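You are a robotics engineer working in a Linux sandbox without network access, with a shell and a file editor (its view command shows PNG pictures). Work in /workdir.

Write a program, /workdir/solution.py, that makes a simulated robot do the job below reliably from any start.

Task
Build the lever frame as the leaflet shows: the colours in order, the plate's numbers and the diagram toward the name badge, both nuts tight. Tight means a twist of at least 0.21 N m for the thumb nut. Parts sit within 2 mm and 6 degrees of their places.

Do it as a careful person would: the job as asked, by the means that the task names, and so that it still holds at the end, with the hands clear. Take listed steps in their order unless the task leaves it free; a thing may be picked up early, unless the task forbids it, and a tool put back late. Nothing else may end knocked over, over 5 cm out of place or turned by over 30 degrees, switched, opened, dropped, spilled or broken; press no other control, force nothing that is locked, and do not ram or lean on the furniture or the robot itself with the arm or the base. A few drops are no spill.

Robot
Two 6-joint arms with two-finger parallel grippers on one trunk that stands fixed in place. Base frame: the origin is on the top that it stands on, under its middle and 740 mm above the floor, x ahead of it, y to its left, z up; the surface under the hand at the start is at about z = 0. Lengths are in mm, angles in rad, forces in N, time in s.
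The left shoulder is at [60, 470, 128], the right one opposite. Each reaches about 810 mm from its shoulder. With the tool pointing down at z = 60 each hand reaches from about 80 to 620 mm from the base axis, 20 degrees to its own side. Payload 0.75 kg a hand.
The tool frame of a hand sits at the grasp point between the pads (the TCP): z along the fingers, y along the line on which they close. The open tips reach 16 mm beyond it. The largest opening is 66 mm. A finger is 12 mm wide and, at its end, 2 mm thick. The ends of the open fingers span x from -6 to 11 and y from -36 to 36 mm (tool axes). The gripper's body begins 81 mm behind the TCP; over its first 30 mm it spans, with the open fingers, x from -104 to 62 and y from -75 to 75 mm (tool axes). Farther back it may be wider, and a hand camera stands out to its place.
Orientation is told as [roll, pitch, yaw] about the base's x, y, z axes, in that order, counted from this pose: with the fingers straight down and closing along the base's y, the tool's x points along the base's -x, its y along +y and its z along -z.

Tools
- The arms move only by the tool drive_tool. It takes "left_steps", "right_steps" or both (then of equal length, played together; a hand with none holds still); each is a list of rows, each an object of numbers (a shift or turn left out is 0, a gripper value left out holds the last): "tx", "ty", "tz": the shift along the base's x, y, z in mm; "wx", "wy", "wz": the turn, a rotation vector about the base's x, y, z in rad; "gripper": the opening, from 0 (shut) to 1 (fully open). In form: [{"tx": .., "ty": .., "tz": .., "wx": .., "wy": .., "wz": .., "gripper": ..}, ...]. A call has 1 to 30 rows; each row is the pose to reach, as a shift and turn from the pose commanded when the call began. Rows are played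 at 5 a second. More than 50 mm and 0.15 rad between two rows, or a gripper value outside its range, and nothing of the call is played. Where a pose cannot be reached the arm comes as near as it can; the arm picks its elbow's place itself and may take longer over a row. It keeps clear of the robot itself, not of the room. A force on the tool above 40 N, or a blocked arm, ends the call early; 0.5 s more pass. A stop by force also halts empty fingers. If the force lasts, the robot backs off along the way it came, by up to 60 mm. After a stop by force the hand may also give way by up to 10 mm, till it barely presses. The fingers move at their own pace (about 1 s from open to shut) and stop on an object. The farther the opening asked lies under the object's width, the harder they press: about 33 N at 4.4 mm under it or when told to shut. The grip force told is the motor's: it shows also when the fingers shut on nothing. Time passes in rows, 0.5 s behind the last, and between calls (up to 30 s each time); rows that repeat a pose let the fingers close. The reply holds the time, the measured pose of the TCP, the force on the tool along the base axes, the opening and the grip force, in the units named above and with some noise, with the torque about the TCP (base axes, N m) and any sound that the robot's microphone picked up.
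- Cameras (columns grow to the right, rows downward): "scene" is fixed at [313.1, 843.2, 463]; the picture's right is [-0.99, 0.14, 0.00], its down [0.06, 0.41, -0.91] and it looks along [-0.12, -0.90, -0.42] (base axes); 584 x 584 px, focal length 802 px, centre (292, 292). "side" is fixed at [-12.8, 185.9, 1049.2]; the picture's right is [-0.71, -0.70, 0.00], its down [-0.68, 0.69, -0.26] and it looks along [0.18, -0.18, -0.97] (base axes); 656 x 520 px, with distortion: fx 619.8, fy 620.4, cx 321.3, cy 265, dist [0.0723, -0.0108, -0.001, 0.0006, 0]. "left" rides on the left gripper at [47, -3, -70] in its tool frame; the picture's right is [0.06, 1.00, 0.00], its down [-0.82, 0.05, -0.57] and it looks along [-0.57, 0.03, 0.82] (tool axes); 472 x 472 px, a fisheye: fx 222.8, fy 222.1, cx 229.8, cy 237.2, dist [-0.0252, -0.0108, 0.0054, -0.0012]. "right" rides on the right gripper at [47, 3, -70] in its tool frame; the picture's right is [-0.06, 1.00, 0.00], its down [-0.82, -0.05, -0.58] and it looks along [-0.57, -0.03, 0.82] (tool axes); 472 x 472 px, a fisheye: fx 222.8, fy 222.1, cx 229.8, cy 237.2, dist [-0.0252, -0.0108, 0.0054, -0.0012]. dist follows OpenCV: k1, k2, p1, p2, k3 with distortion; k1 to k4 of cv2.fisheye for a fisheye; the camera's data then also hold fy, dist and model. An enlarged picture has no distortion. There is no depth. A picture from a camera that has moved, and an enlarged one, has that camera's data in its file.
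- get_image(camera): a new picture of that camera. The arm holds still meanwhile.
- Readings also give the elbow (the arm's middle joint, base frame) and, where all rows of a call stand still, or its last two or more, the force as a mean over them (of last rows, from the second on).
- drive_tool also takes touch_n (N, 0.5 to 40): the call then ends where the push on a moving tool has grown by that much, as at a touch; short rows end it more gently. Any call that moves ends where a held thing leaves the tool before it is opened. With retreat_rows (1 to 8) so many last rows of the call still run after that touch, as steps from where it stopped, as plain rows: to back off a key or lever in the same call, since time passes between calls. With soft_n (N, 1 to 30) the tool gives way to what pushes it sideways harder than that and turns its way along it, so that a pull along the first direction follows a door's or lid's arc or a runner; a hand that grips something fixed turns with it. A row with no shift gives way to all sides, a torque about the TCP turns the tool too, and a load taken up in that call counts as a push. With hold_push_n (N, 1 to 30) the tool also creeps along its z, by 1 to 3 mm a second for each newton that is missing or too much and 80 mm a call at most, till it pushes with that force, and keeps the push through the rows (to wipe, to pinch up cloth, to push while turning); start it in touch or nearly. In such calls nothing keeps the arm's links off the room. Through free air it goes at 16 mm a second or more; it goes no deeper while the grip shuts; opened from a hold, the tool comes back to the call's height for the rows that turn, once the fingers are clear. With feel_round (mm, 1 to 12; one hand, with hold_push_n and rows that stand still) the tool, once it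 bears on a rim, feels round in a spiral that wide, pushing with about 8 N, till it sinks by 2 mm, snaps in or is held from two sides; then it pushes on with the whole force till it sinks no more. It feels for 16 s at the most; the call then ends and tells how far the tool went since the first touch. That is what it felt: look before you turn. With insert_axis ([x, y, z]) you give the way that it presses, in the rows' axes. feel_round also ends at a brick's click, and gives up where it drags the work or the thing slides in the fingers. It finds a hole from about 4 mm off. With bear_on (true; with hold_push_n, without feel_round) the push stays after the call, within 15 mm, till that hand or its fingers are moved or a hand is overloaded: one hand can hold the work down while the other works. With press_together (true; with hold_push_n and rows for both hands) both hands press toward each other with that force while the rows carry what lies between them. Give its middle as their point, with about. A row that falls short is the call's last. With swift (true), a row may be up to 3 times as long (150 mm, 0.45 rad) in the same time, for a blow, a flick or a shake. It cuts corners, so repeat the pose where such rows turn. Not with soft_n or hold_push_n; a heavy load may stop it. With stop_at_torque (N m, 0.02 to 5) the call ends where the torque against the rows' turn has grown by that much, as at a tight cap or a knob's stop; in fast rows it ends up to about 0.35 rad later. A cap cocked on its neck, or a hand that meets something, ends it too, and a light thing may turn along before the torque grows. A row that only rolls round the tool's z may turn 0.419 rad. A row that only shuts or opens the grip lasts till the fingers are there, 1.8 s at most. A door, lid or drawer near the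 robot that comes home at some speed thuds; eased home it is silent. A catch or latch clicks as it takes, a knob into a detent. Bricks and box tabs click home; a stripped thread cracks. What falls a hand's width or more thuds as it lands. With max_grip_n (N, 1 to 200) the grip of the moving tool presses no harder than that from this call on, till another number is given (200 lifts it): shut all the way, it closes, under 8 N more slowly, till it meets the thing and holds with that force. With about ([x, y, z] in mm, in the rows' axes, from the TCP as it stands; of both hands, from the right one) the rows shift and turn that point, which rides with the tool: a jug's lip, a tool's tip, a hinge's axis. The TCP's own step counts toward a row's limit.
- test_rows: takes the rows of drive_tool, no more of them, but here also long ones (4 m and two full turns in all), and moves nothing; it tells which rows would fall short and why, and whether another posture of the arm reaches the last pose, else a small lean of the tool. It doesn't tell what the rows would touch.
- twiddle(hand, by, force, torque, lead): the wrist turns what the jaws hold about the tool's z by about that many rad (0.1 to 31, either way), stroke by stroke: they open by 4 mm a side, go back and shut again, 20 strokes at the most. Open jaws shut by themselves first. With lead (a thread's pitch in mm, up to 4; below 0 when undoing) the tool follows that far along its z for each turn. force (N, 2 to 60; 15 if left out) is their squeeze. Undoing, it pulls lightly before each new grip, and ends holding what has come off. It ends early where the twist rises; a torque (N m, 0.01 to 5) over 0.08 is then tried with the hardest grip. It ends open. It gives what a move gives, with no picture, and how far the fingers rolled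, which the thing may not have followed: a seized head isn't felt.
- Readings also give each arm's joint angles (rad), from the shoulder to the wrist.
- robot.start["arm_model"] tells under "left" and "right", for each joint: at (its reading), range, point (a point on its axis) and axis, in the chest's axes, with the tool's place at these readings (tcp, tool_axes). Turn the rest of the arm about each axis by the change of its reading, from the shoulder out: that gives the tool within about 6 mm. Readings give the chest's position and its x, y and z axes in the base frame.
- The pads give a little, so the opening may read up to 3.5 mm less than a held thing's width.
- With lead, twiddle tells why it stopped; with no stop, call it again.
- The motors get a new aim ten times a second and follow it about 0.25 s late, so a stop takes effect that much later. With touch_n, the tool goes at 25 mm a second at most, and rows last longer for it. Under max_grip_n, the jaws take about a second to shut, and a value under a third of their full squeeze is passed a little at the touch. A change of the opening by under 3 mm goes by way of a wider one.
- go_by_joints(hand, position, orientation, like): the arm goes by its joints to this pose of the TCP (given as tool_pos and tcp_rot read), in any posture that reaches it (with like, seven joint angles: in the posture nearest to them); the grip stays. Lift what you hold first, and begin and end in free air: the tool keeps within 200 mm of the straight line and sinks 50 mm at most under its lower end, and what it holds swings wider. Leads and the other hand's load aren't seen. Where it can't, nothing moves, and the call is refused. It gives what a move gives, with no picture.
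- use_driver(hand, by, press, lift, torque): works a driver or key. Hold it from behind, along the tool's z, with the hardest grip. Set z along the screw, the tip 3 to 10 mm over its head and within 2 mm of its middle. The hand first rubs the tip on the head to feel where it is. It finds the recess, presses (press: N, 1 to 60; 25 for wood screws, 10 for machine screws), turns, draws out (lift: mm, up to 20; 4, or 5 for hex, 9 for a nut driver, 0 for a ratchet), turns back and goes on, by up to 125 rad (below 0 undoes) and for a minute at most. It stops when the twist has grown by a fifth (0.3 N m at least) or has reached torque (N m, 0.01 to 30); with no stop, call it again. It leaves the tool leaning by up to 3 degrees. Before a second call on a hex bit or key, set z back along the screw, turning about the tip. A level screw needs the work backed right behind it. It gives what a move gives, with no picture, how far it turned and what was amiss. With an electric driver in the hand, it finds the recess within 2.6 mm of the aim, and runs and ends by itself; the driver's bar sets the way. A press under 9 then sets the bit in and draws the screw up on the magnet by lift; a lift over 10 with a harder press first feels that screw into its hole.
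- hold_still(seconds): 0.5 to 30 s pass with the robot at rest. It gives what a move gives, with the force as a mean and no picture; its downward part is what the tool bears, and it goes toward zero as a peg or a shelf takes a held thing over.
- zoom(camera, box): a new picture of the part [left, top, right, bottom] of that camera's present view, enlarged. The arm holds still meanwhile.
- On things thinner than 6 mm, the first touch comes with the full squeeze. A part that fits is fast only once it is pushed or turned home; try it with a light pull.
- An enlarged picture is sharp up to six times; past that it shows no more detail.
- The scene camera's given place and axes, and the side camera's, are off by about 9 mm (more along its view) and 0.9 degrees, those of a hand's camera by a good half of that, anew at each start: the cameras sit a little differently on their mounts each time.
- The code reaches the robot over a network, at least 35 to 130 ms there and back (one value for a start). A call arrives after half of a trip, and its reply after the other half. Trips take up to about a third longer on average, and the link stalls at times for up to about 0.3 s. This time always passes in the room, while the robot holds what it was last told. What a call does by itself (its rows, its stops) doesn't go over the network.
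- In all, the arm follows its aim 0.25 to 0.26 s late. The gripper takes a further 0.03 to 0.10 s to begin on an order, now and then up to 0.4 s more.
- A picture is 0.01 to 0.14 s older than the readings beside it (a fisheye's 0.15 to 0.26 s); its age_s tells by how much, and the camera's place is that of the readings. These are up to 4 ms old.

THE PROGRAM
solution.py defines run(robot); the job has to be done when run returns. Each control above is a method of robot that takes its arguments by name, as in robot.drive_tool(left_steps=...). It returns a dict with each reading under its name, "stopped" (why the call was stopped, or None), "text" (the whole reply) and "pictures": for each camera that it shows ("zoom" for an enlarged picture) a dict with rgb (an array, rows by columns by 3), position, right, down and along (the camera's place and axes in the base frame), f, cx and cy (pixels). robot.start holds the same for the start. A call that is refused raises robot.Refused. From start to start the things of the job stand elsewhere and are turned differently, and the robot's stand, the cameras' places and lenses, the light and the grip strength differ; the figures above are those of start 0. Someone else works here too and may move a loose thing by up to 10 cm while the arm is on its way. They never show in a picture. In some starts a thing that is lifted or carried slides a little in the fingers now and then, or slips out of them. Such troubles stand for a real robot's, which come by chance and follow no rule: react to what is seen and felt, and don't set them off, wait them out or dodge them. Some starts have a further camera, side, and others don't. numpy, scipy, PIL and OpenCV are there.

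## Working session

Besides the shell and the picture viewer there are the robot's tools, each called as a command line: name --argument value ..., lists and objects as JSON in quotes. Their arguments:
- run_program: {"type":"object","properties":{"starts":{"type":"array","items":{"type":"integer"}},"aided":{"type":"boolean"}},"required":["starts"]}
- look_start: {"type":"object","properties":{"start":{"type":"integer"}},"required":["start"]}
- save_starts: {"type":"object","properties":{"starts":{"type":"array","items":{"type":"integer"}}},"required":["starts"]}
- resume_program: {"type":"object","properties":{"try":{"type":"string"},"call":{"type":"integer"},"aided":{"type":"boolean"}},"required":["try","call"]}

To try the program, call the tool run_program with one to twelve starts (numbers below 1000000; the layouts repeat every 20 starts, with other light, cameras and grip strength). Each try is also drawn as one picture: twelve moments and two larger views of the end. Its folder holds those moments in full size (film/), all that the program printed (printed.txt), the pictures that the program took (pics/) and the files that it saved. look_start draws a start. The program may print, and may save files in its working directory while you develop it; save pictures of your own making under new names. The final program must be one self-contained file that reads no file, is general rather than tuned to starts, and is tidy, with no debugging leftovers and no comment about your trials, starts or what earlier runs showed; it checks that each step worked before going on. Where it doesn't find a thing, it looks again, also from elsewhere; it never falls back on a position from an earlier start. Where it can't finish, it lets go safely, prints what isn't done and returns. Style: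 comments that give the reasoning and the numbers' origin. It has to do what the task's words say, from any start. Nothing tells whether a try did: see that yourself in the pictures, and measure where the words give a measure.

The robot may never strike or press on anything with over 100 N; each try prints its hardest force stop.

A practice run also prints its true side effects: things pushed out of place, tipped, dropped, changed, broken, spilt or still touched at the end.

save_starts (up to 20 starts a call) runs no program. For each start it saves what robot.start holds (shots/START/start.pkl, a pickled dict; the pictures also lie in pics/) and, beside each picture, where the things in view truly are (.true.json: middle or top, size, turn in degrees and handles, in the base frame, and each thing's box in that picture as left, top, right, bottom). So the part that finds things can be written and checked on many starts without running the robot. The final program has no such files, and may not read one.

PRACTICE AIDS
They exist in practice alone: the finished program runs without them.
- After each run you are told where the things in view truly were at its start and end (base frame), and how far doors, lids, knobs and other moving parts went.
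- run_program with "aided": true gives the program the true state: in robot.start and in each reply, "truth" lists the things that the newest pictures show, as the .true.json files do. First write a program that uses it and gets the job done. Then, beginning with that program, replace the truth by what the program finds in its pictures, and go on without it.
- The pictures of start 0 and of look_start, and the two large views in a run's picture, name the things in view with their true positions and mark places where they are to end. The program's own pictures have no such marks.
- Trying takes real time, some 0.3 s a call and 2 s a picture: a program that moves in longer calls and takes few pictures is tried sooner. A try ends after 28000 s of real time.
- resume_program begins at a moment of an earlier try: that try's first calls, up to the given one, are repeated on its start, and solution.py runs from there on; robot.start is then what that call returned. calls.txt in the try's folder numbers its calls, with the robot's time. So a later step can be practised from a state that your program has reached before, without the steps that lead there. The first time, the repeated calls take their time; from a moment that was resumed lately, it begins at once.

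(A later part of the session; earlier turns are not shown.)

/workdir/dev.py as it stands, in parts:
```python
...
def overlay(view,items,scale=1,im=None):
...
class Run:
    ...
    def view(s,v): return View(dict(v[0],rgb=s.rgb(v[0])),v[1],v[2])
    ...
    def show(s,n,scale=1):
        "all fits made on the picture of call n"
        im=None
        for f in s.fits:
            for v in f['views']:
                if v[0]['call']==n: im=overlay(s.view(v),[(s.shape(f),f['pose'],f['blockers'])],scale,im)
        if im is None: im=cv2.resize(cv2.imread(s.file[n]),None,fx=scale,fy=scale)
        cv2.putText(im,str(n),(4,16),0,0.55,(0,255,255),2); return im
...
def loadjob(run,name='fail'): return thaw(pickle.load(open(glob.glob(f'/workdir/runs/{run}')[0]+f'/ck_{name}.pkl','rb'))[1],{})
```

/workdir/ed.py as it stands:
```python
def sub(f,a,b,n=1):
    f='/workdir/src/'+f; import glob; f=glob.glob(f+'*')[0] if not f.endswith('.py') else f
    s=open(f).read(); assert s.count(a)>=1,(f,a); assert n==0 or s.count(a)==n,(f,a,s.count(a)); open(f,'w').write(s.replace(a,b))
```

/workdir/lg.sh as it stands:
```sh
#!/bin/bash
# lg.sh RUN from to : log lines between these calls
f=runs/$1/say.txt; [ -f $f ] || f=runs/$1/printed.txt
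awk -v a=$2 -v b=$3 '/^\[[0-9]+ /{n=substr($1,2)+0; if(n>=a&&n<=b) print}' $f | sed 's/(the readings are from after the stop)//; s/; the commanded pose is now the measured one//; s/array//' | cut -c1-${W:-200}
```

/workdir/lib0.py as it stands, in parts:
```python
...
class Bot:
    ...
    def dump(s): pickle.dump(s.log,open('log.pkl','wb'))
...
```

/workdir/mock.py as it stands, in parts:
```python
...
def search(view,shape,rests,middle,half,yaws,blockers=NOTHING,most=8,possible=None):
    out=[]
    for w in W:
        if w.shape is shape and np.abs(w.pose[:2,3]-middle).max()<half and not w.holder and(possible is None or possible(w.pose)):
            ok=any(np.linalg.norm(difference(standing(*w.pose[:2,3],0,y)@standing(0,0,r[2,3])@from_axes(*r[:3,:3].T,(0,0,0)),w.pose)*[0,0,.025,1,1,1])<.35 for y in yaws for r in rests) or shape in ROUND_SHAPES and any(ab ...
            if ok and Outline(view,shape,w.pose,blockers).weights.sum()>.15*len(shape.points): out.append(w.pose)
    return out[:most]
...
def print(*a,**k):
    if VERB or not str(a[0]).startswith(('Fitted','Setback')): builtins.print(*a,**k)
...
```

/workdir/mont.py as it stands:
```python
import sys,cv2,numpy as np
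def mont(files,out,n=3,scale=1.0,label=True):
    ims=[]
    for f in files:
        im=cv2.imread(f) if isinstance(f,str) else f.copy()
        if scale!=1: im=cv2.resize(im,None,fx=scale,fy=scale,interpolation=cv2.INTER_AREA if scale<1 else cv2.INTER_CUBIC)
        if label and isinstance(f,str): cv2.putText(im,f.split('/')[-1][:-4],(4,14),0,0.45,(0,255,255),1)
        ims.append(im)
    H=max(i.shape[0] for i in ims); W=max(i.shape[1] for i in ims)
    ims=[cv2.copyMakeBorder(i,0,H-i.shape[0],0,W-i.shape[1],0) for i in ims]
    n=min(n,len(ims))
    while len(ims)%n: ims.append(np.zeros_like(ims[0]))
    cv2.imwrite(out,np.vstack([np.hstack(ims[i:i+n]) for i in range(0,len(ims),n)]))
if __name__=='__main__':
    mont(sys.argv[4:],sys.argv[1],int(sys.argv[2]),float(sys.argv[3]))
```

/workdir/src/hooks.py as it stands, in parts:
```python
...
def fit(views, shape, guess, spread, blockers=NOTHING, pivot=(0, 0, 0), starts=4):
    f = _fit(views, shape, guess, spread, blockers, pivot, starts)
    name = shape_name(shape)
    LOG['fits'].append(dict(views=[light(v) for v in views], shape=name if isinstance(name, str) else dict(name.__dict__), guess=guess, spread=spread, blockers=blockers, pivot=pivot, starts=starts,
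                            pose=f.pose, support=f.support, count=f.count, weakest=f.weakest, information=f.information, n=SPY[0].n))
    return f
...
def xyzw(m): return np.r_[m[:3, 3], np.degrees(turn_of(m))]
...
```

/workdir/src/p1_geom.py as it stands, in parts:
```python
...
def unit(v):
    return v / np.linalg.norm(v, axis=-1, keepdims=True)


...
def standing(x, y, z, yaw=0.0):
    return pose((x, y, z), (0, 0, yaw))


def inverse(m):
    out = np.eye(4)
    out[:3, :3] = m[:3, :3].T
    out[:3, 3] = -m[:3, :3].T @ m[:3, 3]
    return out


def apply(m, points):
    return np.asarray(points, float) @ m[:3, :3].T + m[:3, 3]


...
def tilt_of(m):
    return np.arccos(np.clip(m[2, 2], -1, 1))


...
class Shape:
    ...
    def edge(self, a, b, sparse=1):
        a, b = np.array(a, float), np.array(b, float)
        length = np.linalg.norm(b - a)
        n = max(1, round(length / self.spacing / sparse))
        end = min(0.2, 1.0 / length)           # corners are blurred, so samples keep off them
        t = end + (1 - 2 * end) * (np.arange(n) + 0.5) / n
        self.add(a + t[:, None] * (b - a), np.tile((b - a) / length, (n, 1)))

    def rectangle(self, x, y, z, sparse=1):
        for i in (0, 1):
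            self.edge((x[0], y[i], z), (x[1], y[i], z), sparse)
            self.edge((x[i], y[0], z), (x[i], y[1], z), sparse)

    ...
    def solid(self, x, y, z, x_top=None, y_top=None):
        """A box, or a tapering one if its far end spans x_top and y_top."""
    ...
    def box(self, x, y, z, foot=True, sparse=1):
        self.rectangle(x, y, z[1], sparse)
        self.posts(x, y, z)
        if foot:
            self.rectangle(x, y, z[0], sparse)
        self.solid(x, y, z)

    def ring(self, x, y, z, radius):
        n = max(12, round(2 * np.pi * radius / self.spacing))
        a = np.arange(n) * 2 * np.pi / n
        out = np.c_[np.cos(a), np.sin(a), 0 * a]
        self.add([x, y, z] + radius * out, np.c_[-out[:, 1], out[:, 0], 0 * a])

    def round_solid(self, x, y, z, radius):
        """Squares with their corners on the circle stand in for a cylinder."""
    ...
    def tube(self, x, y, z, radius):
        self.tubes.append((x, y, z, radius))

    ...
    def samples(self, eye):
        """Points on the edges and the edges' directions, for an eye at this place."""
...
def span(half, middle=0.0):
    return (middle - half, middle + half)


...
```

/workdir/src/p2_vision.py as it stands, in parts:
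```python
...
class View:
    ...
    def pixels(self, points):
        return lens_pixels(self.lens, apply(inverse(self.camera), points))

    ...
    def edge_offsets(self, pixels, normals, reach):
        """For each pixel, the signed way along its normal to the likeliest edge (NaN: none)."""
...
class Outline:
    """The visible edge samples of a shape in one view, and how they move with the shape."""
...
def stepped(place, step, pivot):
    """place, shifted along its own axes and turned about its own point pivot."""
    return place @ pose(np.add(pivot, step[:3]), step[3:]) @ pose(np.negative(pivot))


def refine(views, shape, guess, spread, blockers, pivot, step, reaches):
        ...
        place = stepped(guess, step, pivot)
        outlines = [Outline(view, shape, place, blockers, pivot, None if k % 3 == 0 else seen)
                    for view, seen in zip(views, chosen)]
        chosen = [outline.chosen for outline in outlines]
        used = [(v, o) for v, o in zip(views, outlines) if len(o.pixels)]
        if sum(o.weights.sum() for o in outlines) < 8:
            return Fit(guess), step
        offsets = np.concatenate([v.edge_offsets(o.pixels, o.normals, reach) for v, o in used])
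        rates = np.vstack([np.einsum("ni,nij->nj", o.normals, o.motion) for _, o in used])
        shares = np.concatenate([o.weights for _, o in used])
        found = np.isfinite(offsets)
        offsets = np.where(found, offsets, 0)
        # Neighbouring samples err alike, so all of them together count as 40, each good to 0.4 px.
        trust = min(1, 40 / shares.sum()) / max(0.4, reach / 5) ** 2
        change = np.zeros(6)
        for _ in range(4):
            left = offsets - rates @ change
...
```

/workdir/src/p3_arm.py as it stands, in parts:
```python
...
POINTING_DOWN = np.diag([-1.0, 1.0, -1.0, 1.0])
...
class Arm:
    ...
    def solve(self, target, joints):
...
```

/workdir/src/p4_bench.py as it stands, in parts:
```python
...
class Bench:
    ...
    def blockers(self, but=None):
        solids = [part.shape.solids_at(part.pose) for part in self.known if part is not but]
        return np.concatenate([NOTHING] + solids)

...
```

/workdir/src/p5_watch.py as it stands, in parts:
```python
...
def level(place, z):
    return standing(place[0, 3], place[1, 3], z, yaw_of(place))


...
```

View /workdir/v/a.png

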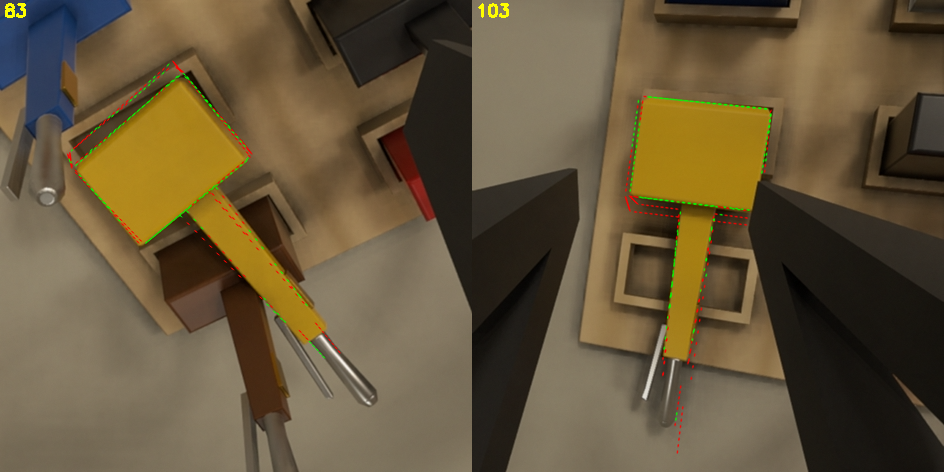

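```bash
cd /workdir && ./lg.sh 029_start35 230 900 | grep -v " s \| t " | cut -c1-110 | grep -E "STEP|CONFIRM|sight" | head -50; cat fitlever.py | head -60
```

```text
[231 342s] CONFIRM pillar 0.69 [ 0.1 -0.2 -0.1 0.1 -0.4 -0. ] 0.0
[231 342s] STEP set_pillar pillar
[242 360s] sight pillar 0.82 [-0.3 0.5 0.4 -0.2 0.5 0. ] 17.1
[249 368s] sight pillar 0.8 [-0.1 0.3 0.2 0.5 0.2 0. ] 17.1
[251 370s] sight pillar 0.77 [-1.8 0. 1.8 0. 3. 0. ] 17.1
[253 374s] sight pillar 0.79 [ 1.1 -0.1 -0. -0.1 -2. -0. ] 17.1
[258 380s] CONFIRM pillar 0.82 [-0.2 0. 1. 0.2 -0.7 0. ] 1.2
[259 381s] STEP set_plate plate
[270 396s] sight plate 0.88 [ 0.5 -0.4 -3.5 -0.1 -2.5 -0. ] 49.4
[273 398s] sight plate 0.87 [-0.1 -0.1 -0.1 -0.1 -0. 0. ] 49.4
[277 402s] sight plate 0.86 [ 0. 0.1 -0. -0.1 -0.1 -0. ] 49.4
[280 407s] sight plate 0.82 [ 0. -0. -0.2 -0.1 -0.1 0. ] 49.4
[288 415s] sight plate 0.78 [ 0.1 0.1 0.4 -0.1 0.1 -0.1] 49.4
[290 417s] sight plate 0.78 [-0. -0.4 0.5 0.1 0.4 0.2] 49.4
[294 421s] CONFIRM plate 0.81 [-0.3 -0.4 -0.1 -0.3 0.2 -0.1] 0.4
[295 422s] STEP set_nut nut
[306 440s] sight nut 0.87 [ 1.2 0.1 -0.5 0.4 -0.6 10.1] 27.5
[323 474s] sight nut 0.79 [ 1.5 -0.2 -1.2 0. -2. 10.2] 27.1
[335 486s] sight nut 0.78 [-0.1 0.1 0. 0.4 0.3 0.2] 27.1
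[338 488s] CONFIRM nut 0.86 [-0.2 -0.2 0.5 0.2 -0.2 9.5] 0.5
[365 554s] CONFIRM nut 0.87 [ 0. 0.1 -2.2 0.3 -0.2 8.4] -2.1
[391 618s] CONFIRM nut 0.87 [-0.2 0.1 -1.5 0.5 -0.3 6.8] -1.3
[419 682s] CONFIRM nut 0.88 [-0.1 -0. -1.4 0.4 -0.1 6.7] -1.3
[444 746s] CONFIRM nut 0.92 [-0.2 0.1 -1.9 0.5 -0.3 5.5] -1.7
[471 769s] CONFIRM nut 0.87 [ 0.3 0.1 -0.2 0.5 -0.2 14. ] -0.1
[488 807s] CONFIRM nut 0.87 [-0. 0.2 -0.9 0.4 -0.1 -5.8] -0.8
[497 816s] CONFIRM nut 0.68 [ 0.2 0.1 -1.1 -0.8 1.3 -11.4] -0.7
[497 816s] STEP set_nut nut
[511 835s] sight nut 0.83 [-0.3 0.7 -0. 0.5 0.8 -7.2] 27.2
[520 844s] sight nut 0.87 [ 0.1 0.1 -0.2 0.4 0.4 0.3] 27.2
[523 846s] CONFIRM nut 0.9 [-0.2 -0.1 0.1 1.1 0.5 -7.7] 0.4
[555 913s] CONFIRM nut 0.9 [-0.1 -0.2 -1.4 1.3 0.5 -7.7] -1.1
[581 974s] CONFIRM nut 0.86 [-0.3 -0.1 -1.7 1. 0.7 -7.2] -1.4
[608 1036s] CONFIRM nut 0.86 [-0.2 -0.2 -1.2 0.7 0.8 -7.6] -1.0
[633 1097s] CONFIRM nut 0.86 [-0.2 -0.2 -1.5 0.8 0.6 -7.7] -1.3
[656 1151s] CONFIRM nut 0.84 [-0.1 -0.1 -1.4 0.5 0.8 11.9] -1.2
[671 1166s] CONFIRM nut 0.85 [-0.3 0.1 0.9 1. 0.8 6.4] 1.3
[672 1167s] STEP set_diagram diagram
[682 1184s] sight diagram 0.91 [-2.9 0.6 -0.4 1.3 0.4 -0. ] 4.3
[685 1186s] sight diagram 0.86 [ 0.3 0.7 -0. 0.4 0.1 -0.2] 4.3
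[691 1195s] sight diagram 0.87 [-0.7 0. 0. 0.2 0.4 -0. ] 4.3
[696 1199s] CONFIRM diagram 0.93 [ 0. -0.5 0.2 0.4 0.2 0. ] 0.5
from vis0 import *
from mont import mont
np.set_printoptions(precision=2,suppress=True,linewidth=170)
par=dict(bx=9,by=22,bz=34,tx=3.3,b0=-6,b1=6,t0=-4.3,t1=4.3,tz=92,r0=2.7,r1=3.9,hz=116,px=14.5,py=27.5,pz=7,qx=10.5,qy=23.5,cx=2,c0=5,c1=8,cz0=78,cz1=110,cw=2.5,nz0=71,nz1=85,nx=2.6,ny=-6)
def lever(m,p,x,y,z=6.):
    globals().update({'_'+k:v for k,v in p.items()})
    m.box(x-_bx,x+_bx,y-_by,y+_by,z,z+_bz,5,10,6,False)
    for s in(-1,1):
        m.seg((x+s*_tx,y+_b0,z+_bz),(x+s*_tx,y+_t0,z+_tz),12); m.seg((x+s*_tx,y+_b1,z+_bz),(x+s*_tx,y+_t1,z+_tz),12)
        m.seg((x+s*_cx,y+_c0+_cw,z+_cz0),(x+s*_cx,y+_c1+_cw,z+_cz1),6); m.seg((x+s*_cx,y+_c0,z+_cz0),(x+s*_cx,y+_c1,z+_cz1),6)
    m.rect(x-_tx,x+_tx,y+_t0,y+_t1,z+_tz,2,3); m.rect(x-_tx,x+_tx,y+_b0,y+_b1,z+_bz,2,3)
    m.rect(x-_cx,x+_cx,y+_c1,y+_c1+_cw,z+_cz1,2,1)
    for k in range(6):
        a=(k+1)/6; m.solid(x-_tx,x+_tx,y+_b0+(_t0-_b0)*a,y+_b1+(_t1-_b1)*a,z+_bz+(_tz-_bz)*k/6-1,z+_bz+(_tz-_bz)*a)
        m.solid(x-_cx,x+_cx,y+_c0+(_c1-_c0)*a,y+_c0+_cw+(_c1-_c0)*(a-1/6),z+_cz0+(_cz1-_cz0)*k/6-.3,z+_cz0+(_cz1-_cz0)*a)
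    m.tube(x,y,z+_tz,z+_hz,_r0,_r1,8)
    m.box(x-_nx,x+_nx,y+_ny,y-4,z+_nz0,z+_nz1,2,1,4)
def board(p):
    m=M(); m.box(-90,90,-85,85,0,6,12,12,1)
    for x in(-56,0,56):
        for y in(-43,43):
            lever(m,p,x,y); m.rect(x-_px,x+_px,y-_py,y+_py,6+_pz,5,8); m.rect(x-_qx,x+_qx,y-_qy,y+_qy,6+_pz,5,8); m.posts(x-_px,x+_px,y-_py,y+_py,6,6+_pz,2); m.rect(x-_px,x+_px,y-_py,y+_py,6,3,5)
            m.solid(x-_px,x-_qx,y-_py,y+_py,5,6+_pz);m.solid(x+_qx,x+_px,y-_py,y+_py,5,6+_pz);m.solid(x-_px,x+_px,y-_py,y-_qy,5,6+_pz);m.solid(x-_px,x+_px,y+_qy,y+_py,5,6+_pz)
    return m
def shiftsearch(c,m,Q,R=60):
    z=measure(c,m,Q,2); g=prep(c); gx,gy=cv2.Sobel(g,5,1,0),cv2.Sobel(g,5,0,1); u,n=z['u'][z['vis']],z['n'][z['vis']]; best=(0,0,0); H,W=g.shape[:2]
    for dx in range(-R,R,2):
        for dy in range(-R,R,2):
            U=(u+[dx,dy]).round().astype(int).clip(0,[W-1,H-1]); s=np.minimum(np.linalg.norm(gx[U[:,1],U[:,0]]*n[:,:1]+gy[U[:,1],U[:,0]]*n[:,1:],axis=1),80).sum()
            if s>best[0]: best=(s,dx,dy)
    a=ray(c,[[W/2,H/2]])[0]; b=ray(c,[[W/2+best[1],H/2+best[2]]])[0]
    return T(Rot.from_rotvec(np.cross(a,b)).as_matrix())@Q
if __name__=='__main__':
    A=load('004_start15'); views=[]; poses={}
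    T15=T(Rz(np.radians(-90)),(280,330,0))
    for k,c,TB in[('a',loadpic('runs/002_start13/pics/008_zoom'),T(Rz(np.radians(-86)),(271,333,0))),('b',A['scene_red'],T15),('c',A['side_red'],T15),('d',A['scene_brown'],T15)]:
        poses[k]=shiftsearch(c,board(par),inv(camT(c))@TB,110); views.append((c,k))
    _,poses=bundle(board,par,[],views,poses,(8,6),False)
    par,poses=bundle(board,par,[k for k in par if k!='hz'],views,poses,(8,6,4,3,2))
    mont([draw(c,board(par),poses[k],1)for c,k in views[:3]],'v/a.png',3)
```

```bash
cd /workdir && cat > ta.py <<'E'
from dev import *
r=Run('029_start35')
mont([cv2.imread(r.file[k]) for k in sorted(r.file) if k in (682,683,695,696,697,337,338,339,249,524,523,522)][:6] ,'v/a.png',3)
print([k for k in sorted(r.file) if k in (682,683,695,696,697,337,338,339,249,524,523,522)])
E
python3 ta.py
```

```text
[249, 337, 338, 522, 523, 682, 683, 695, 696]
```

View /workdir/v/a.png

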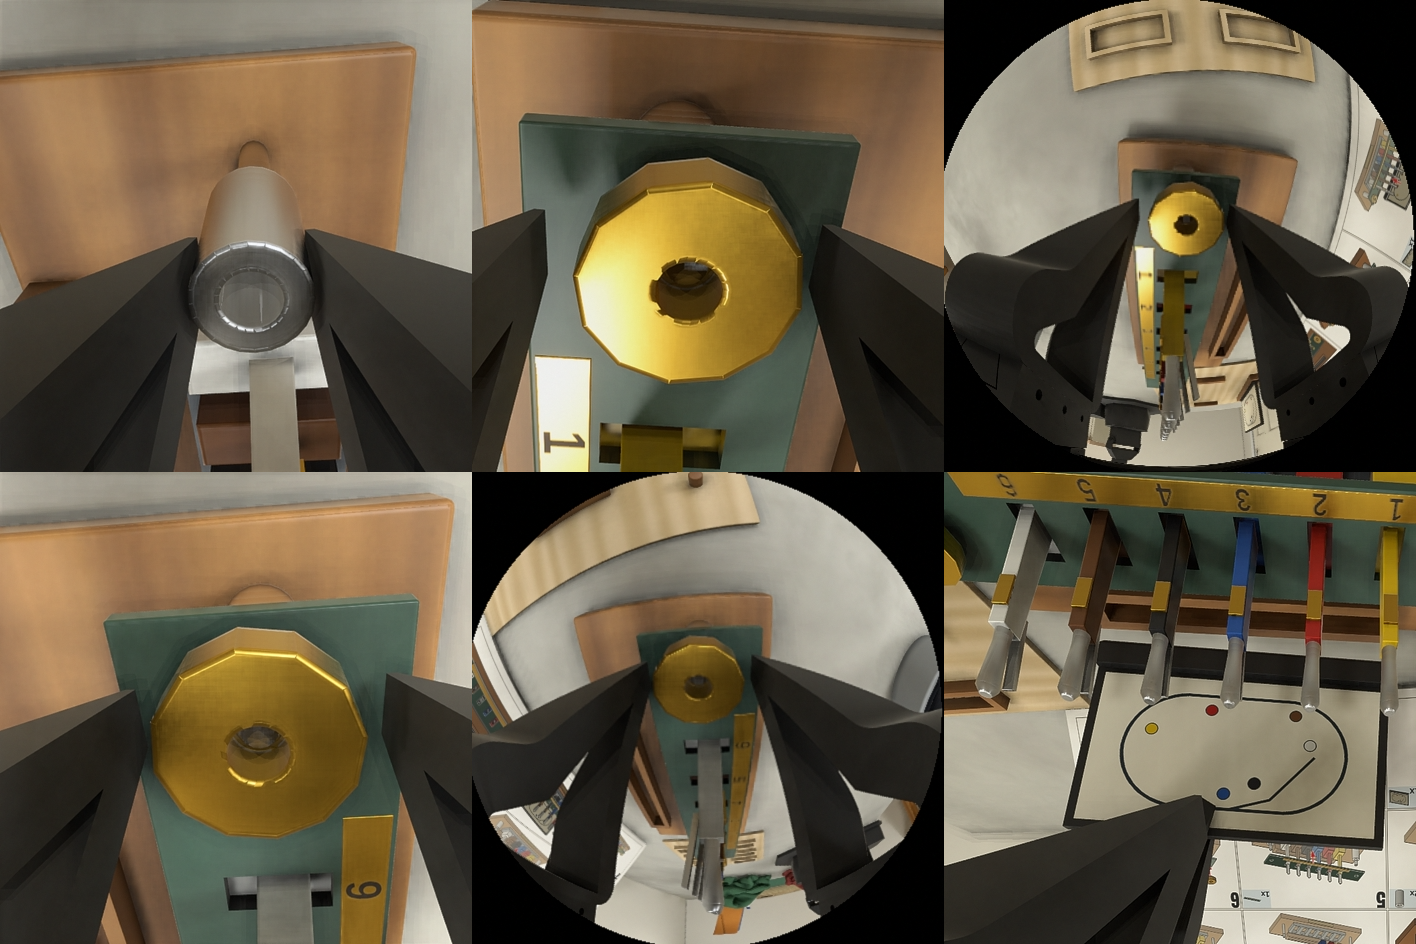

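```bash
cd /workdir && python3 - <<'E'
from ed import sub
sub('p1','''    def tube(self, x, y, z, radius):
        self.tubes.append((x, y, z, radius))
''','''    def tube(self, x, y, z, radius, radius_top=None):
        self.tubes.append((x, y, z, (radius, radius_top or radius)))
''')
sub('p1','''        for x, y, z, radius in self.tubes:
            away = max(np.hypot(eye[0] - x, eye[1] - y), 1e-6)
            if away < 1.3 * radius:
                away = np.nan                  # seen end-on, a tube has no sides
            n = max(2, round((z[1] - z[0]) / self.spacing))
            heights = z[0] + (z[1] - z[0]) * (np.arange(n) + 0.5) / n
            for sign in (-1, 1):
                a = np.arctan2(eye[1] - y, eye[0] - x) + sign * np.arccos(radius / away)
                spot = np.tile([x + radius * np.cos(a), y + radius * np.sin(a)], (n, 1))
                points.append(np.c_[spot, heights])
                tangents.append(np.tile([0.0, 0.0, 1.0], (n, 1)))
''','''        for x, y, z, radii in self.tubes:
            # The outline lies where planes through the eye touch; seen end-on, a tube has none.
            taper = (radii[1] - radii[0]) / (z[1] - z[0])
            cosine = (radii[0] + taper * (eye[2] - z[0])) / max(np.hypot(eye[0] - x, eye[1] - y), 1e-6)
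            aside = np.arccos(cosine) if abs(cosine) < 0.77 else np.nan
            n = max(2, round((z[1] - z[0]) / self.spacing))
            for a in np.arctan2(eye[1] - y, eye[0] - x) + np.array([-aside, aside]):
                low, high = np.c_[x + np.cos(a) * np.array(radii), y + np.sin(a) * np.array(radii), z]
                points.append(low + (np.arange(n)[:, None] + 0.5) / n * (high - low))
                tangents.append(np.tile(unit(high - low), (n, 1)))
''')
E
cat > lev2.py <<'E'
from dev import *
PAR=dict(bx=8.9,by=21.8,bz=34.8,sx=2.95,l0=-8.,l1=4.,h0=-6.5,h1=2.5,sz=93.,hy=-2.,r0=2.6,r1=3.7,cx=2.2,c0=3.,c1=7.,ct=2.,cz0=84.,cz1=114.,nx=2.6,ny=-8.,nz0=74.,nz1=87.,kz=120.5,kr=2.)
def slab(s,x,low,high,z,top=True,sparse=1):
    for xx in x:
        for i in (0,1): s.edge((xx,low[i],z[0]),(xx,high[i],z[1]),sparse)
    if top: s.rectangle(x,high,z[1])
    s.solid(x,low,z,y_top=high)
def model(p):
    s=Shape(2); g=type('o',(),p)
    s.box(span(g.bx),span(g.by),(0.5,g.bz))
    slab(s,span(g.sx),(g.l0,g.l1),(g.h0,g.h1),(g.bz,g.sz),sparse=2)
    slab(s,span(g.cx),(g.c0,g.c0+g.ct),(g.c1,g.c1+g.ct),(g.cz0,g.cz1),sparse=1.5)
    for x in span(g.nx): s.edge((x,g.ny,g.nz0),(x,g.ny,g.nz1))
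    for z in (g.nz0,g.nz1): s.edge((-g.nx,g.ny,z),(g.nx,g.ny,z),0.7)
    s.tube(0,g.hy,(95,116),g.r0,g.r1); s.round_solid(0,g.hy,(g.sz,119),2.6)
    s.ring(0,g.hy,g.kz,g.kr)
    return s
def collect():
    out=[]
    for st in (32,33,35,37,38,41,42):
        r=Run(f'029_start{st}'); last={}
        for f in r.fits:
            if f['shape']=='LEVER' and f['views'][0][0].get('model')!='fisheye' and f['support']>0.85: last[f['n']]=f
        fs=list(last.values())
        for f in fs[:6]+fs[6::5]:
            p=f['pose']
            if tilt_of(p)<0.02 and abs(p[2,3]-6)<4: out.append((r.view(f['views'][0]),level(p,6),f['blockers'],[1,1,.3,.003,.003,.01]))
        # front views while the diagram is fitted
        if os.path.exists(r.dir+'/ck_nut.pkl'):
            job=loadjob(f'029_start{st}','nut'); fs=[f for f in r.fits if f['shape']=='DIAGRAM'][-2:-1]
            for f in fs:
                for l in job.levers: out.append((r.view(f['views'][0]),l.pose,job.blockers(l),[1,1,.5,.005,.005,.01]))
    return out
def bundle(par,obs,free,reaches):
    for reach in reaches:
        sh=model(par); shs=[model(dict(par,**{k:par[k]+1e-3})) for k in free]; H=np.eye(len(free))*0.3; g=np.zeros(len(free)); keep=[]
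        for o in obs:
            v,p,bl,sp=o[:4]; ol=Outline(v,sh,p,bl)
            if len(ol.pixels)<20: continue
            d=v.edge_offsets(ol.pixels,ol.normals,reach); ok=np.isfinite(d); d=np.nan_to_num(d); w=ol.weights*ok/(1+(d/(.35*reach))**2)*(o[4] if len(o)>4 else 1)
            J=np.zeros((len(d),len(free))); eye=apply(inverse(p),v.camera[:3,3])
            for i,s2 in enumerate(shs):
                pts=s2.samples(eye)[0]
                if len(pts)==len(sh.samples(eye)[0]): J[:,i]=np.nan_to_num(((v.pixels(apply(p,pts[ol.chosen]))-ol.pixels)*ol.normals).sum(1)/1e-3)
            B=np.einsum('ni,nij->nj',ol.normals,ol.motion); Hb=B.T*w@B+np.diag(np.array(sp,float)**-2)*3; Hi=np.linalg.inv(Hb); C=J.T*w@B
            H+=J.T*w@J-C@Hi@C.T; g+=J.T@(w*d)-C@Hi@(B.T@(w*d)); keep.append((o,Hi,C,B.T@(w*d)))
        dp=np.linalg.solve(H,g); par=dict(par,**{k:par[k]+x for k,x in zip(free,dp)})
        for o,Hi,C,gb in keep: o[1]=stepped(o[1],Hi@(gb-C.T@dp),(0,0,0))
    return par,np.sqrt(np.diag(np.linalg.inv(H)))
if __name__=='__main__':
    obs=[list(o) for o in collect()]; print(len(obs))
    sh=model(PAR); mont([overlay(o[0],[(sh,o[1],o[2])],1) for o in obs[0:6:2]]+[overlay(obs[-1][0],[(sh,o[1],o[2]) for o in obs[-6:]],1)],'v/a.png',2,1.4)
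E
python3 lev2.py
```

```text
82
```

View /workdir/v/a.png

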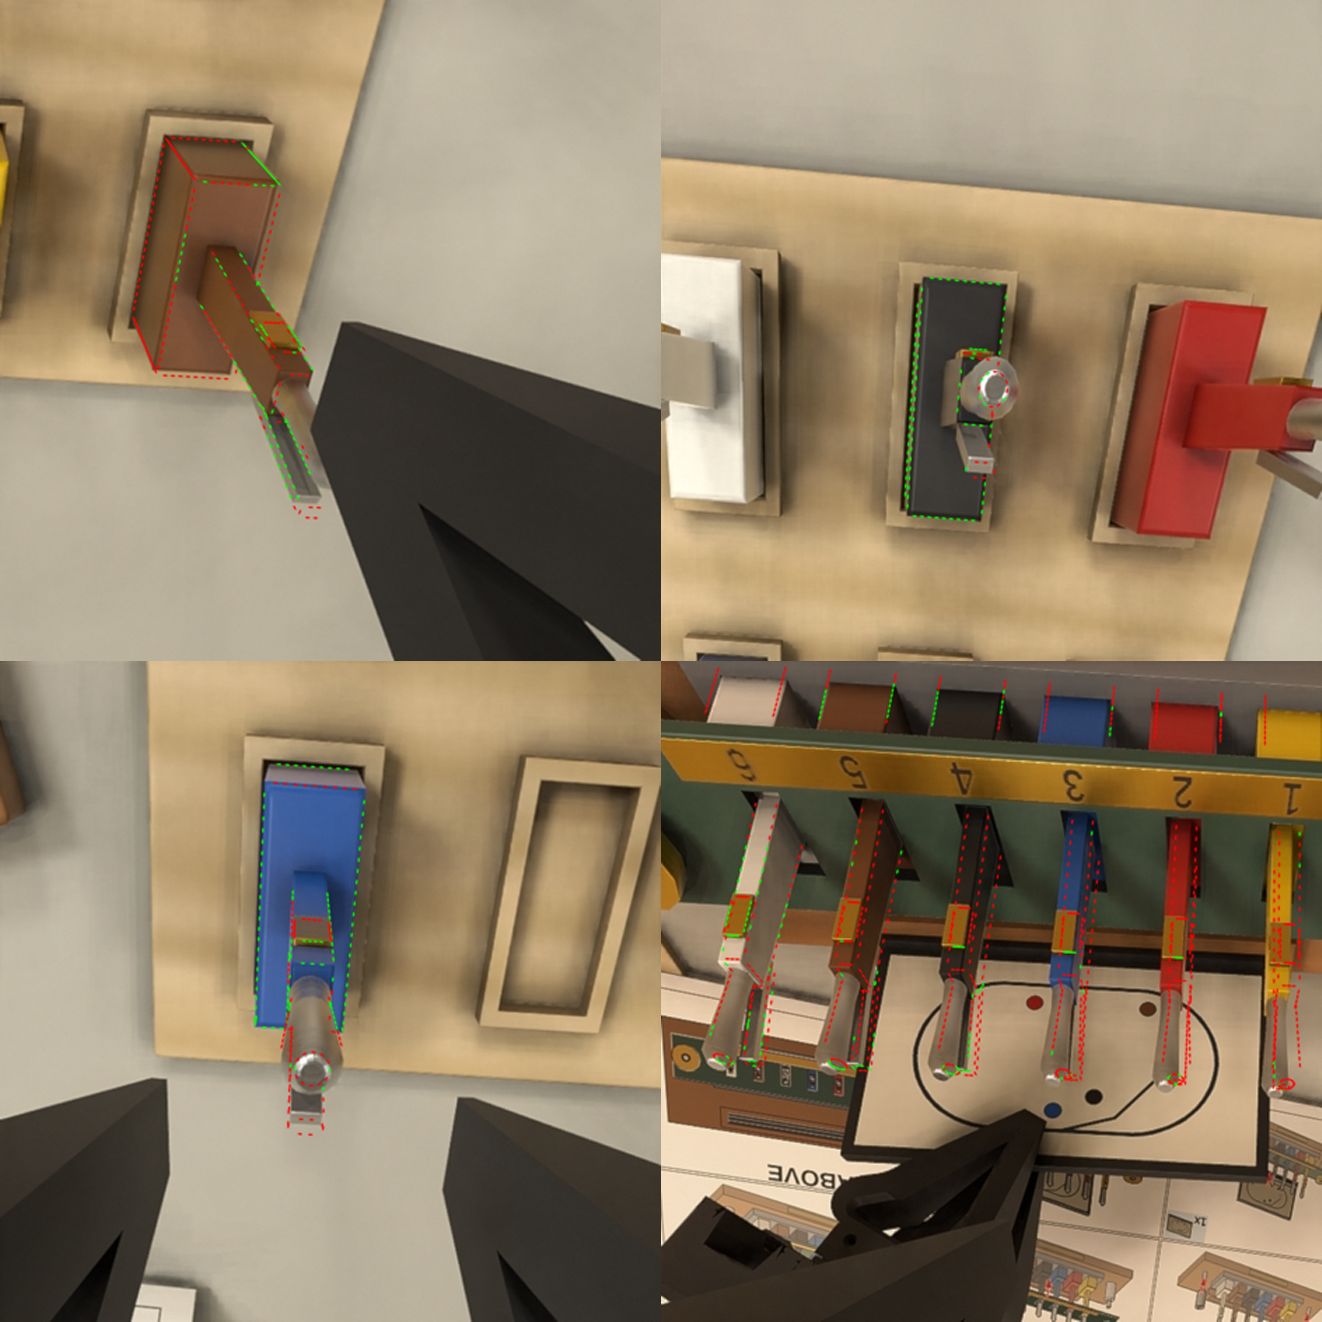

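```bash
cd /workdir && cat > ta.py <<'E'
from lev2 import *
obs=[list(o) for o in collect()]
par=dict(PAR,cz1=112.,c1=6.5,nz0=73.5,nz1=86.)
sh=model(par)
for o in obs: o[1]=fit([o[0]],sh,o[1],[1.5,1.5,1,.004,.004,.01],o[2],starts=2).pose
free=list(par)
par,sd=bundle(par,obs,free,(6,5,4,3,3,2))
sh=model(par)
side=[]
for run,n in (('029_start34',83),('029_start34',103)):
    r=Run(run); f=[f for f in r.fits if f['n']==n][-1]; v=r.view(f['views'][0]); best=None
    for yaw in (0,np.pi):
        g=fit([v],sh,f['pose']@standing(0,0,0,yaw),[4,4,4,.12,.06,.12],f['blockers'],pivot=(0,0,40),starts=6); print(run,n,yaw,g.support,xyzw(g.pose),np.degrees(tilt_of(g.pose)))
        if best is None or g.support>best.support: best=g
    side.append([v,best.pose,f['blockers'],[4,4,4,.1,.1,.1],3])
obs+=side
par,sd=bundle(par,obs,free,(4,3,3,2,2))
print({k:(round(par[k],2),round(s,2)) for k,s in zip(free,sd)})
sh=model(par); pickle.dump(par,open('lev2.pkl','wb'))
mont([overlay(o[0],[(sh,o[1],o[2])],1) for o in obs[0:6:2]+side]+[overlay(obs[-3][0],[(sh,o[1],o[2]) for o in obs[-8:-2]],1)],'v/a.png',3,1.1)
E
python3 ta.py
```

```text
029_start34 83 0 0.5180240822612707 [308.19 325.25  32.39 -78.44  45.15  78.05] 81.72262843219659
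029_start34 83 3.141592653589793 0.6152429690500435 [308.32 327.82  28.09 -41.02 -74.67 -71.88] 78.3400163420295
029_start34 103 0 0.7760839922543946 [306.87 335.18  24.77 -64.18 -81.31 -63.29] 96.17114967094868
029_start34 103 3.141592653589793 0.5910641644885791 [303.22 334.28  22.68 -81.33  64.24  70.83] 94.4637010739046
{'bx': (np.float64(8.9), np.float64(0.01)), 'by': (np.float64(21.89), np.float64(0.01)), 'bz': (np.float64(34.2), np.float64(0.04)), 'sx': (np.float64(2.98), np.float64(0.01)), 'l0': (np.float64(-8.37), np.float64(0.06)), 'l1': (np.float64(4.15), np.float64(0.08)), 'h0': (np.float64(-6.68), np.float64(0.03)), 'h1': (np.float64(2.31), np.float64(0.04)), 'sz': (np.float64(92.54), np.float64(0.07)), 'hy': (np.float64(-2.07), np.float64(0.03)), 'r0': (np.float64(2.63), np.float64(0.03)), 'r1': (np.float64(3.51), np.float64(0.03)), 'cx': (np.float64(2.04), np.float64(0.02)), 'c0': (np.float64(3.19), np.float64(0.23)), 'c1': (np.float64(6.49), np.float64(0.04)), 'ct': (np.float64(1.88), np.float64(0.03)), 'cz0': (np.float64(83.97), np.float64(1.81)), 'cz1': (np.float64(111.64), np.float64(0.07)), 'nx': (np.float64(2.91), np.float64(0.02)), 'ny': (np.float64(-7.77), np.float64(0.03)), 'nz0': (np.float64(70.09), np.float64(0.09)), 'nz1': (np.float64(84.59), np.float64(0.09)), 'kz': (np.float64(120.79), np.float64(0.06)), 'kr': (np.float64(2.09), np.float64(0.01))}
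```

View /workdir/v/a.png

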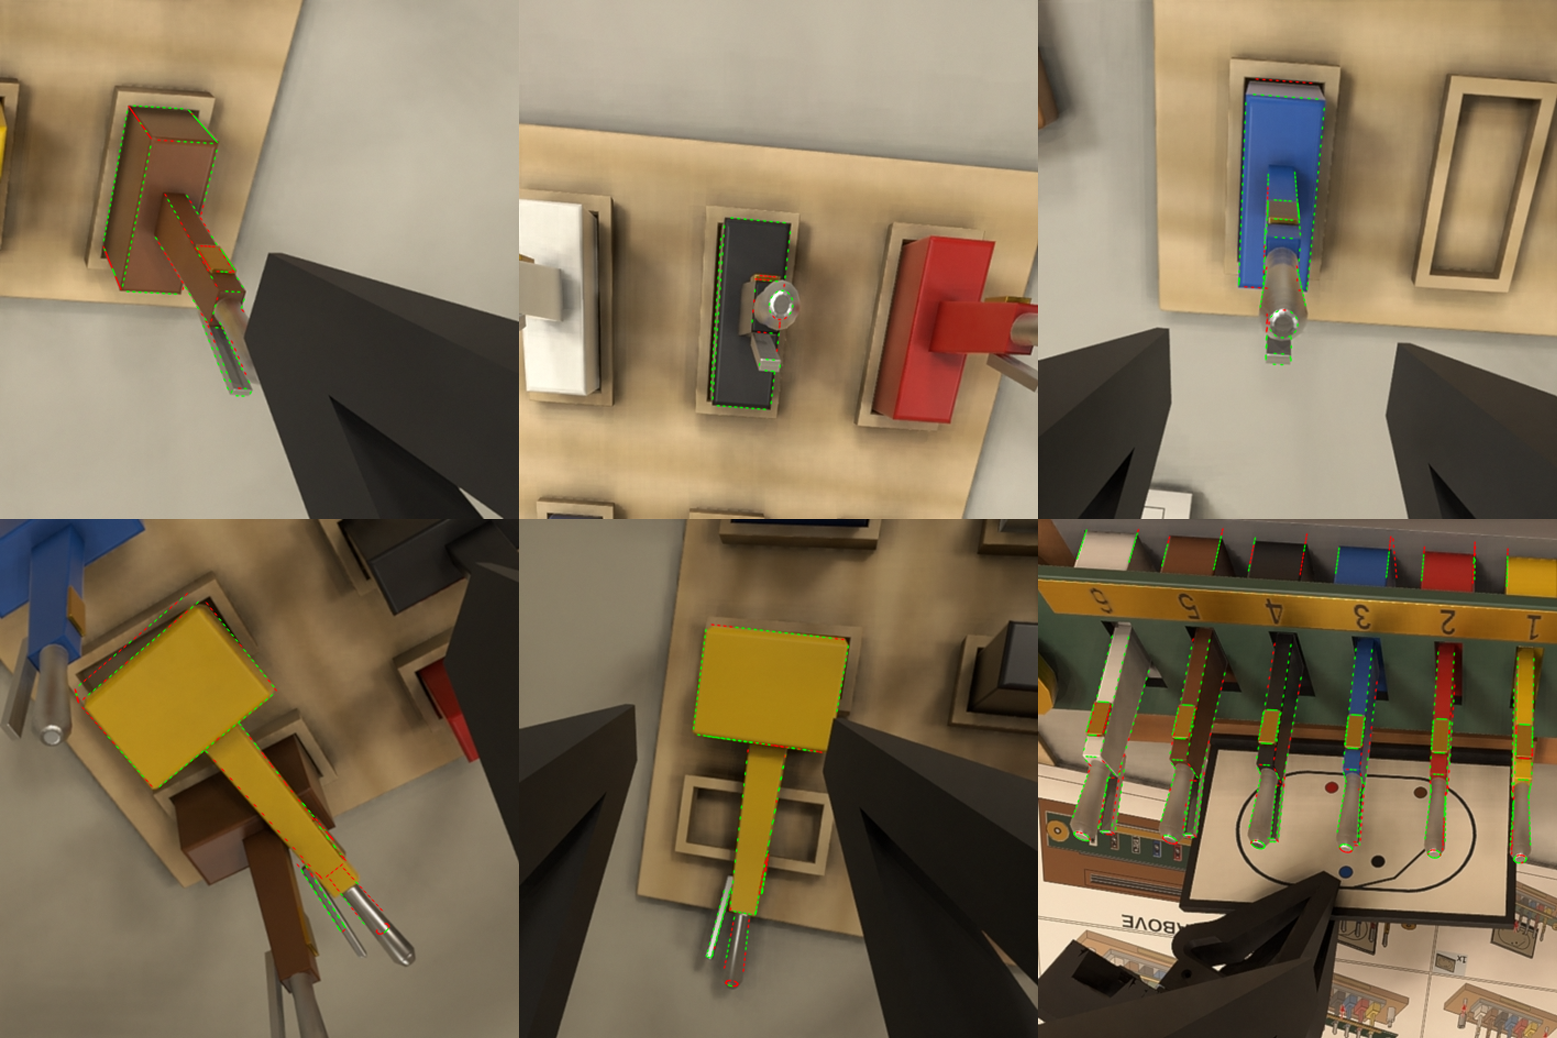

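```bash
cd /workdir && cat > ta.py <<'E'
from dev import *
import re
for run,ns in (('029_start34',(116,117,118,119)),('029_start39',(117,118,119,237,238,239)),('029_start40',(344,345,349,350))):
    r=Run(run); print(run)
    for n,name,k,out in r.replies:
        if n in ns:
            side='left' if '40' not in run else 'right'
            t=out['text']; extra=[s for s in re.split(r'[\n]',t) if re.search('short|reach|clear|block|limit',s)]
            print(' ',n,name,np.array(out.get(side+'_tool_pos',0)),np.array(out.get(side+'_tcp_rot',0)),np.array(out.get(side+'_joint angles',0)),np.array(out.get(side+'_ft_force',0)),out.get('stopped'),str(extra)[:300])
    for m in r.moves:
        if m['n'] in ns: print('   move',m['n'],'goal',m['goal'],'joints',m['joints'],m['off'])
job=loadjob('029_start34','trouble119'); print(job.left.limits.T)
E
python3 ta.py
```

```text
029_start34
  116 drive_tool [233.7 208.6 171.8] [-0.03  0.01 -0.67] [ 0.97 -0.13  0.    1.91  0.03  1.36  0.29] [ 0.2 -0.7  0.3] None []
  117 drive_tool [168.9  19.5  84. ] [-0.07 -0.73 -2.07] [ 1.07  0.27  0.    1.89  0.93  0.84 -1.62] [ 2.  -2.1 -0.4] None []
  118 drive_tool [168.3  16.1  88.8] [-0.03 -0.78  1.18] [ 1.49  0.99  0.    0.62 -0.44  2.19  2.52] [0.1 2.  0.6] None ['left hand out of reach, approached as far as the arm can: row 25 (row 25: joint 5 at its end (1 is at the shoulder); short by 2.0 mm and 0.175 rad)']
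  119 hold_still [168.2  16.1  88.7] [-0.03 -0.78  1.18] [ 1.49  0.99  0.    0.62 -0.44  2.19  2.52] [-0.2  4.  -0.3] None []
   move 118 goal [ 1.49  0.99  0.62 -0.44  2.19  2.51] joints [ 1.49  0.99  0.62 -0.44  2.19  2.51] [0. 0. 0. 0. 0. 0.]
029_start39
  118 drive_tool [169.1  44.  104.4] [ 0.   -0.84 -1.32] [ 1.32 -0.    0.    2.26  0.13  0.05 -0.14] [-0.4  2.1 -1.4] None ["left hand out of reach, approached as far as the arm can: row 1 (row 1: the arm can't take that pose from this posture; short by 9.0 mm and 0.052 rad)"]
  119 hold_still [169.1  44.  104.4] [-0.01 -0.84 -1.32] [ 1.32 -0.    0.    2.26  0.14  0.05 -0.14] [-0.4  2.1 -0.3] None []
  237 drive_tool [118.8 288.   83.8] [-0.03  0.76 -2.14] [ 1.61  0.05  0.    2.23 -0.33  1.56 -0.39] [ 0.3  2.6 -1.1] None []
  238 drive_tool [116.2 283.4  84.2] [-0.02  0.79  1.05] [ 0.47 -0.5   0.    2.77  0.91  1.11  0.99] [ 2.3 -0.8 -0.4] None ["left hand out of reach, approached as far as the arm can: row 24 (row 24: the arm would meet the robot's body; short by 1.0 mm and 0.122 rad)"]
  239 hold_still [116.1 283.5  84.1] [-0.02  0.79  1.05] [ 0.47 -0.5   0.    2.77  0.91  1.11  0.99] [ 2.4 -0.2 -0.6] None []
   move 118 goal [ 1.32 -0.    2.26  0.12  0.05 -0.12] joints [ 1.32 -0.    2.26  0.12  0.05 -0.12] [0. 0. 0. 0. 0. 0.]
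   move 238 goal [ 0.47 -0.49  2.77  0.91  1.11  0.99] joints [ 0.47 -0.49  2.77  0.91  1.11  0.99] [0. 0. 0. 0. 0. 0.]
029_start40
  344 drive_tool [149.5  35.1  41.3] [-0.28  0.36  2.6 ] [ 1.56  0.6   0.    1.39 -0.49  1.13 -0.88] [-8.5 -4.1 33.6] None []
  345 hold_still [149.8  35.1  41.3] [-0.28  0.36  2.6 ] [ 1.56  0.6   0.    1.39 -0.49  1.13 -0.88] [-8.7 -3.2 34.5] None []
  349 drive_tool [180.   14.7 159.2] [-0.18  0.41  2.54] [ 1.5   0.52  0.    1.11 -0.45  1.55 -1.06] [-0.6 -2.  -1.2] None []
  350 hold_still [180.   14.8 159.4] [-0.18  0.41  2.54] [ 1.5   0.52  0.    1.11 -0.45  1.55 -1.06] [-0.4 -2.4 -0.8] None []
   move 344 goal [ 1.56  0.6   1.39 -0.49  1.13 -0.88] joints [ 1.56  0.6   1.39 -0.49  1.13 -0.88] [0. 0. 0. 0. 0. 0.]
   move 349 goal [ 1.5   0.52  1.12 -0.45  1.55 -1.06] joints [ 1.5   0.52  1.12 -0.45  1.55 -1.06] [0. 0. 0. 0. 0. 0.]Traceback (most recent call last):
  File "/workdir/ta.py", line 12, in <module>
    job=loadjob('029_start34','trouble119'); print(job.left.limits.T)
  File "/workdir/dev.py", line 66, in loadjob
    def loadjob(run,name='fail'): return thaw(pickle.load(open(glob.glob(f'/workdir/runs/{run}')[0]+f'/ck_{name}.pkl','rb'))[1],{})
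                                                          ~~~~^^^^^^^^^^^^^^^^^^^^^^^^^^^^^^^^^^^^^^^^^^^^^^^^^^^^^^^^^^^^^
FileNotFoundError: [Errno 2] No such file or directory: '/workdir/runs/029_start34/ck_trouble119.pkl'
```

```bash
cd /workdir && ./lg.sh 029_start40 305 352 | cut -c1-130; cat > ta.py <<'E'
from dev import *
import re
for run,ns in (('029_start40',range(316,326)),):
    r=Run(run); print(run)
    for n,name,k,out in r.replies:
        if n in ns:
            side='right'
            print(' ',n,name,np.array(out.get(side+'_tool_pos',0)),np.array(out.get(side+'_tcp_rot',0)),np.array(out.get(side+'_ft_force',0)),out.get(side+'_finger_gap'),[ (t['centre'],t['yaw'],t['tilt']) for k,tr in r.truth if k==n for t in tr if 'nut' in t['name'] and t['centre'][1]>-300])
    for m in r.moves:
        if m['n'] in ns: print('   move',m['n'],xyzw(m['tool']@POINTING_DOWN),m['off'],m['k'])
job=loadjob('029_start34','trouble118'); print(job.left.limits.T,job.right.limits.T)
E
python3 ta.py
```

```text
[307 445s] check nut 0.91 [-0.7 0.9 -0.3 -0.1 -0.1 -0.3]
[317 456s] gap 26.8 [ 1.3 -1.2 0.8 -0.1 0. -0.6]
[321 462s] sight nut 0.89 [ 0.1 0. -0.4 -0.3 -0.5 7.7] 26.7
[326 468s] TROUBLE the right arm: stopped in row 5 (right hand): the force on the tool passed its limit at 42 N  ('thought', ([148
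[333 484s]  wide 0.22 0.44
[333 484s] sight nut 0.44 [ 0.7 -1.1 2.1 1.2 11.4 -8.8] 8.3
[334 484s]  wide 0.32 0.49
[334 484s] sight nut 0.49 [ -2.3 -2.3 -17.7 1.7 -0.6 1.1] 8.3
[335 486s] TROUBLE the nut is not seen in the fingers ('thought', ([ 166., 14., 27., -1., -4., -180.]), 'true', [([162.0, 8.0, 16.
[341 496s]  wide 0.28 0.38
[341 496s] sight nut 0.38 [ -0.7 -1.2 1. 2.2 18.9 -11.5] 8.3
[342 496s]  wide 0.26 0.51
[342 496s] sight nut 0.51 [ 8.4 -0.8 12. -2.1 -21.2 -1.6] 8.3
[345 501s] TROUBLE the right arm: it fell short ('thought', ([ 148., 26., 29., 1., 4., -177.]), 'true', [([165.0, 16.0, 14.0], 145
[350 510s] TROUBLE the right arm: it fell short ('thought', ([176., 7., 147., 1., 5., 179.]), 'true', [([166.0, 16.0, 14.0], 146.0
029_start40
  316 drive_tool [ 214.3 -324.5   23.6] [-0.01 -0.05 -0.14] [0.6 0.2 1.1] 51.4 []
  317 drive_tool [ 213.8 -324.9   23.2] [-0.01 -0.05 -0.14] [-0.2  0.2  5.9] 26.8 []
  318 drive_tool [ 214.7 -325.1   37.8] [-0.01 -0.05 -0.14] [-0.7  0.4 -3.8] 26.8 []
  319 drive_tool [ 215.7 -324.6   54.9] [-0.02 -0.06 -0.15] [-0.5 -0.9 -2.6] 26.8 []
  320 drive_tool [154.3 -46.5  48.6] [ 0.04 -0.06 -0.43] [-0.2 -3.6  0.3] 26.7 [([151.0, -52.0, 37.0], 83.0, 0)]
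  322 drive_tool [152.8 -45.   32. ] [ 0.06 -0.03 -0.55] [-2.5 -3.2 21.1] 15.2 [([150.0, -52.0, 12.0], 89.0, 51)]
  323 drive_tool [152.8 -44.6  32. ] [ 0.07 -0.03 -0.56] [-2.5 -2.9 24.2] 15.1 [([150.0, -52.0, 12.0], 89.0, 52)]
  324 drive_tool [152.8 -44.4  32.3] [ 0.07 -0.03 -0.56] [-2.  -4.5 28.9] 15.1 [([150.0, -51.0, 12.0], 89.0, 52)]
  325 drive_tool [151.  -43.5  34.3] [ 0.07 -0.03 -0.55] [-1.3 -2.7  9.4] 13.0 [([149.0, -51.0, 14.0], 100.0, 61)]
   move 316 [ 208.93 -323.86   24.06    0.25   -0.08  -14.4 ] [-1.02 -0.36 -0.54 -0.    0.    0.01] {'pace': 10}
   move 318 [ 208.8  -324.03   38.26    0.14   -0.03  -14.09] [ 0.39  0.22 -1.4   0.   -0.    0.01] {'pace': 6, 'rest': 0}
   move 319 [ 209.24 -323.19   55.31    0.02   -0.24  -14.43] [ 0.83  1.06 -0.36 -0.   -0.   -0.  ] {'pace': 20}
   move 320 [152.78 -49.87  49.23   0.17  -0.24 -29.45] [ 0.75  1.36 -3.44 -0.   -0.   -0.  ] {'grip': None, 'rest': 2}
   move 322 [151.85 -48.24  32.74   1.5    0.81 -36.96] [-0.07  3.37  9.72  0.02 -0.    0.  ] {'pace': 12}
   move 323 [151.93 -47.86  32.72   1.86   0.8  -37.2 ] [-0.    3.75  9.69  0.03 -0.   -0.  ] {'pace': 10}
   move 324 [151.95 -47.7   32.97   1.99   0.64 -37.14] [ 0.02  3.91  9.95  0.03 -0.01 -0.  ] {'pace': 10}
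   move 325 [150.17 -46.81  34.96   2.25   0.7  -36.79] [0. 0. 0. 0. 0. 0.] {'touching': True, 'pace': 2}
[[-3.05 -1.82  0.03 -3.05 -1.83 -3.05]
 [ 3.05  1.22  3.11  3.05  2.2   3.05]] [[-3.05 -1.82  0.03 -3.05 -1.83 -3.05]
 [ 3.05  1.22  3.11  3.05  2.2   3.05]]
```

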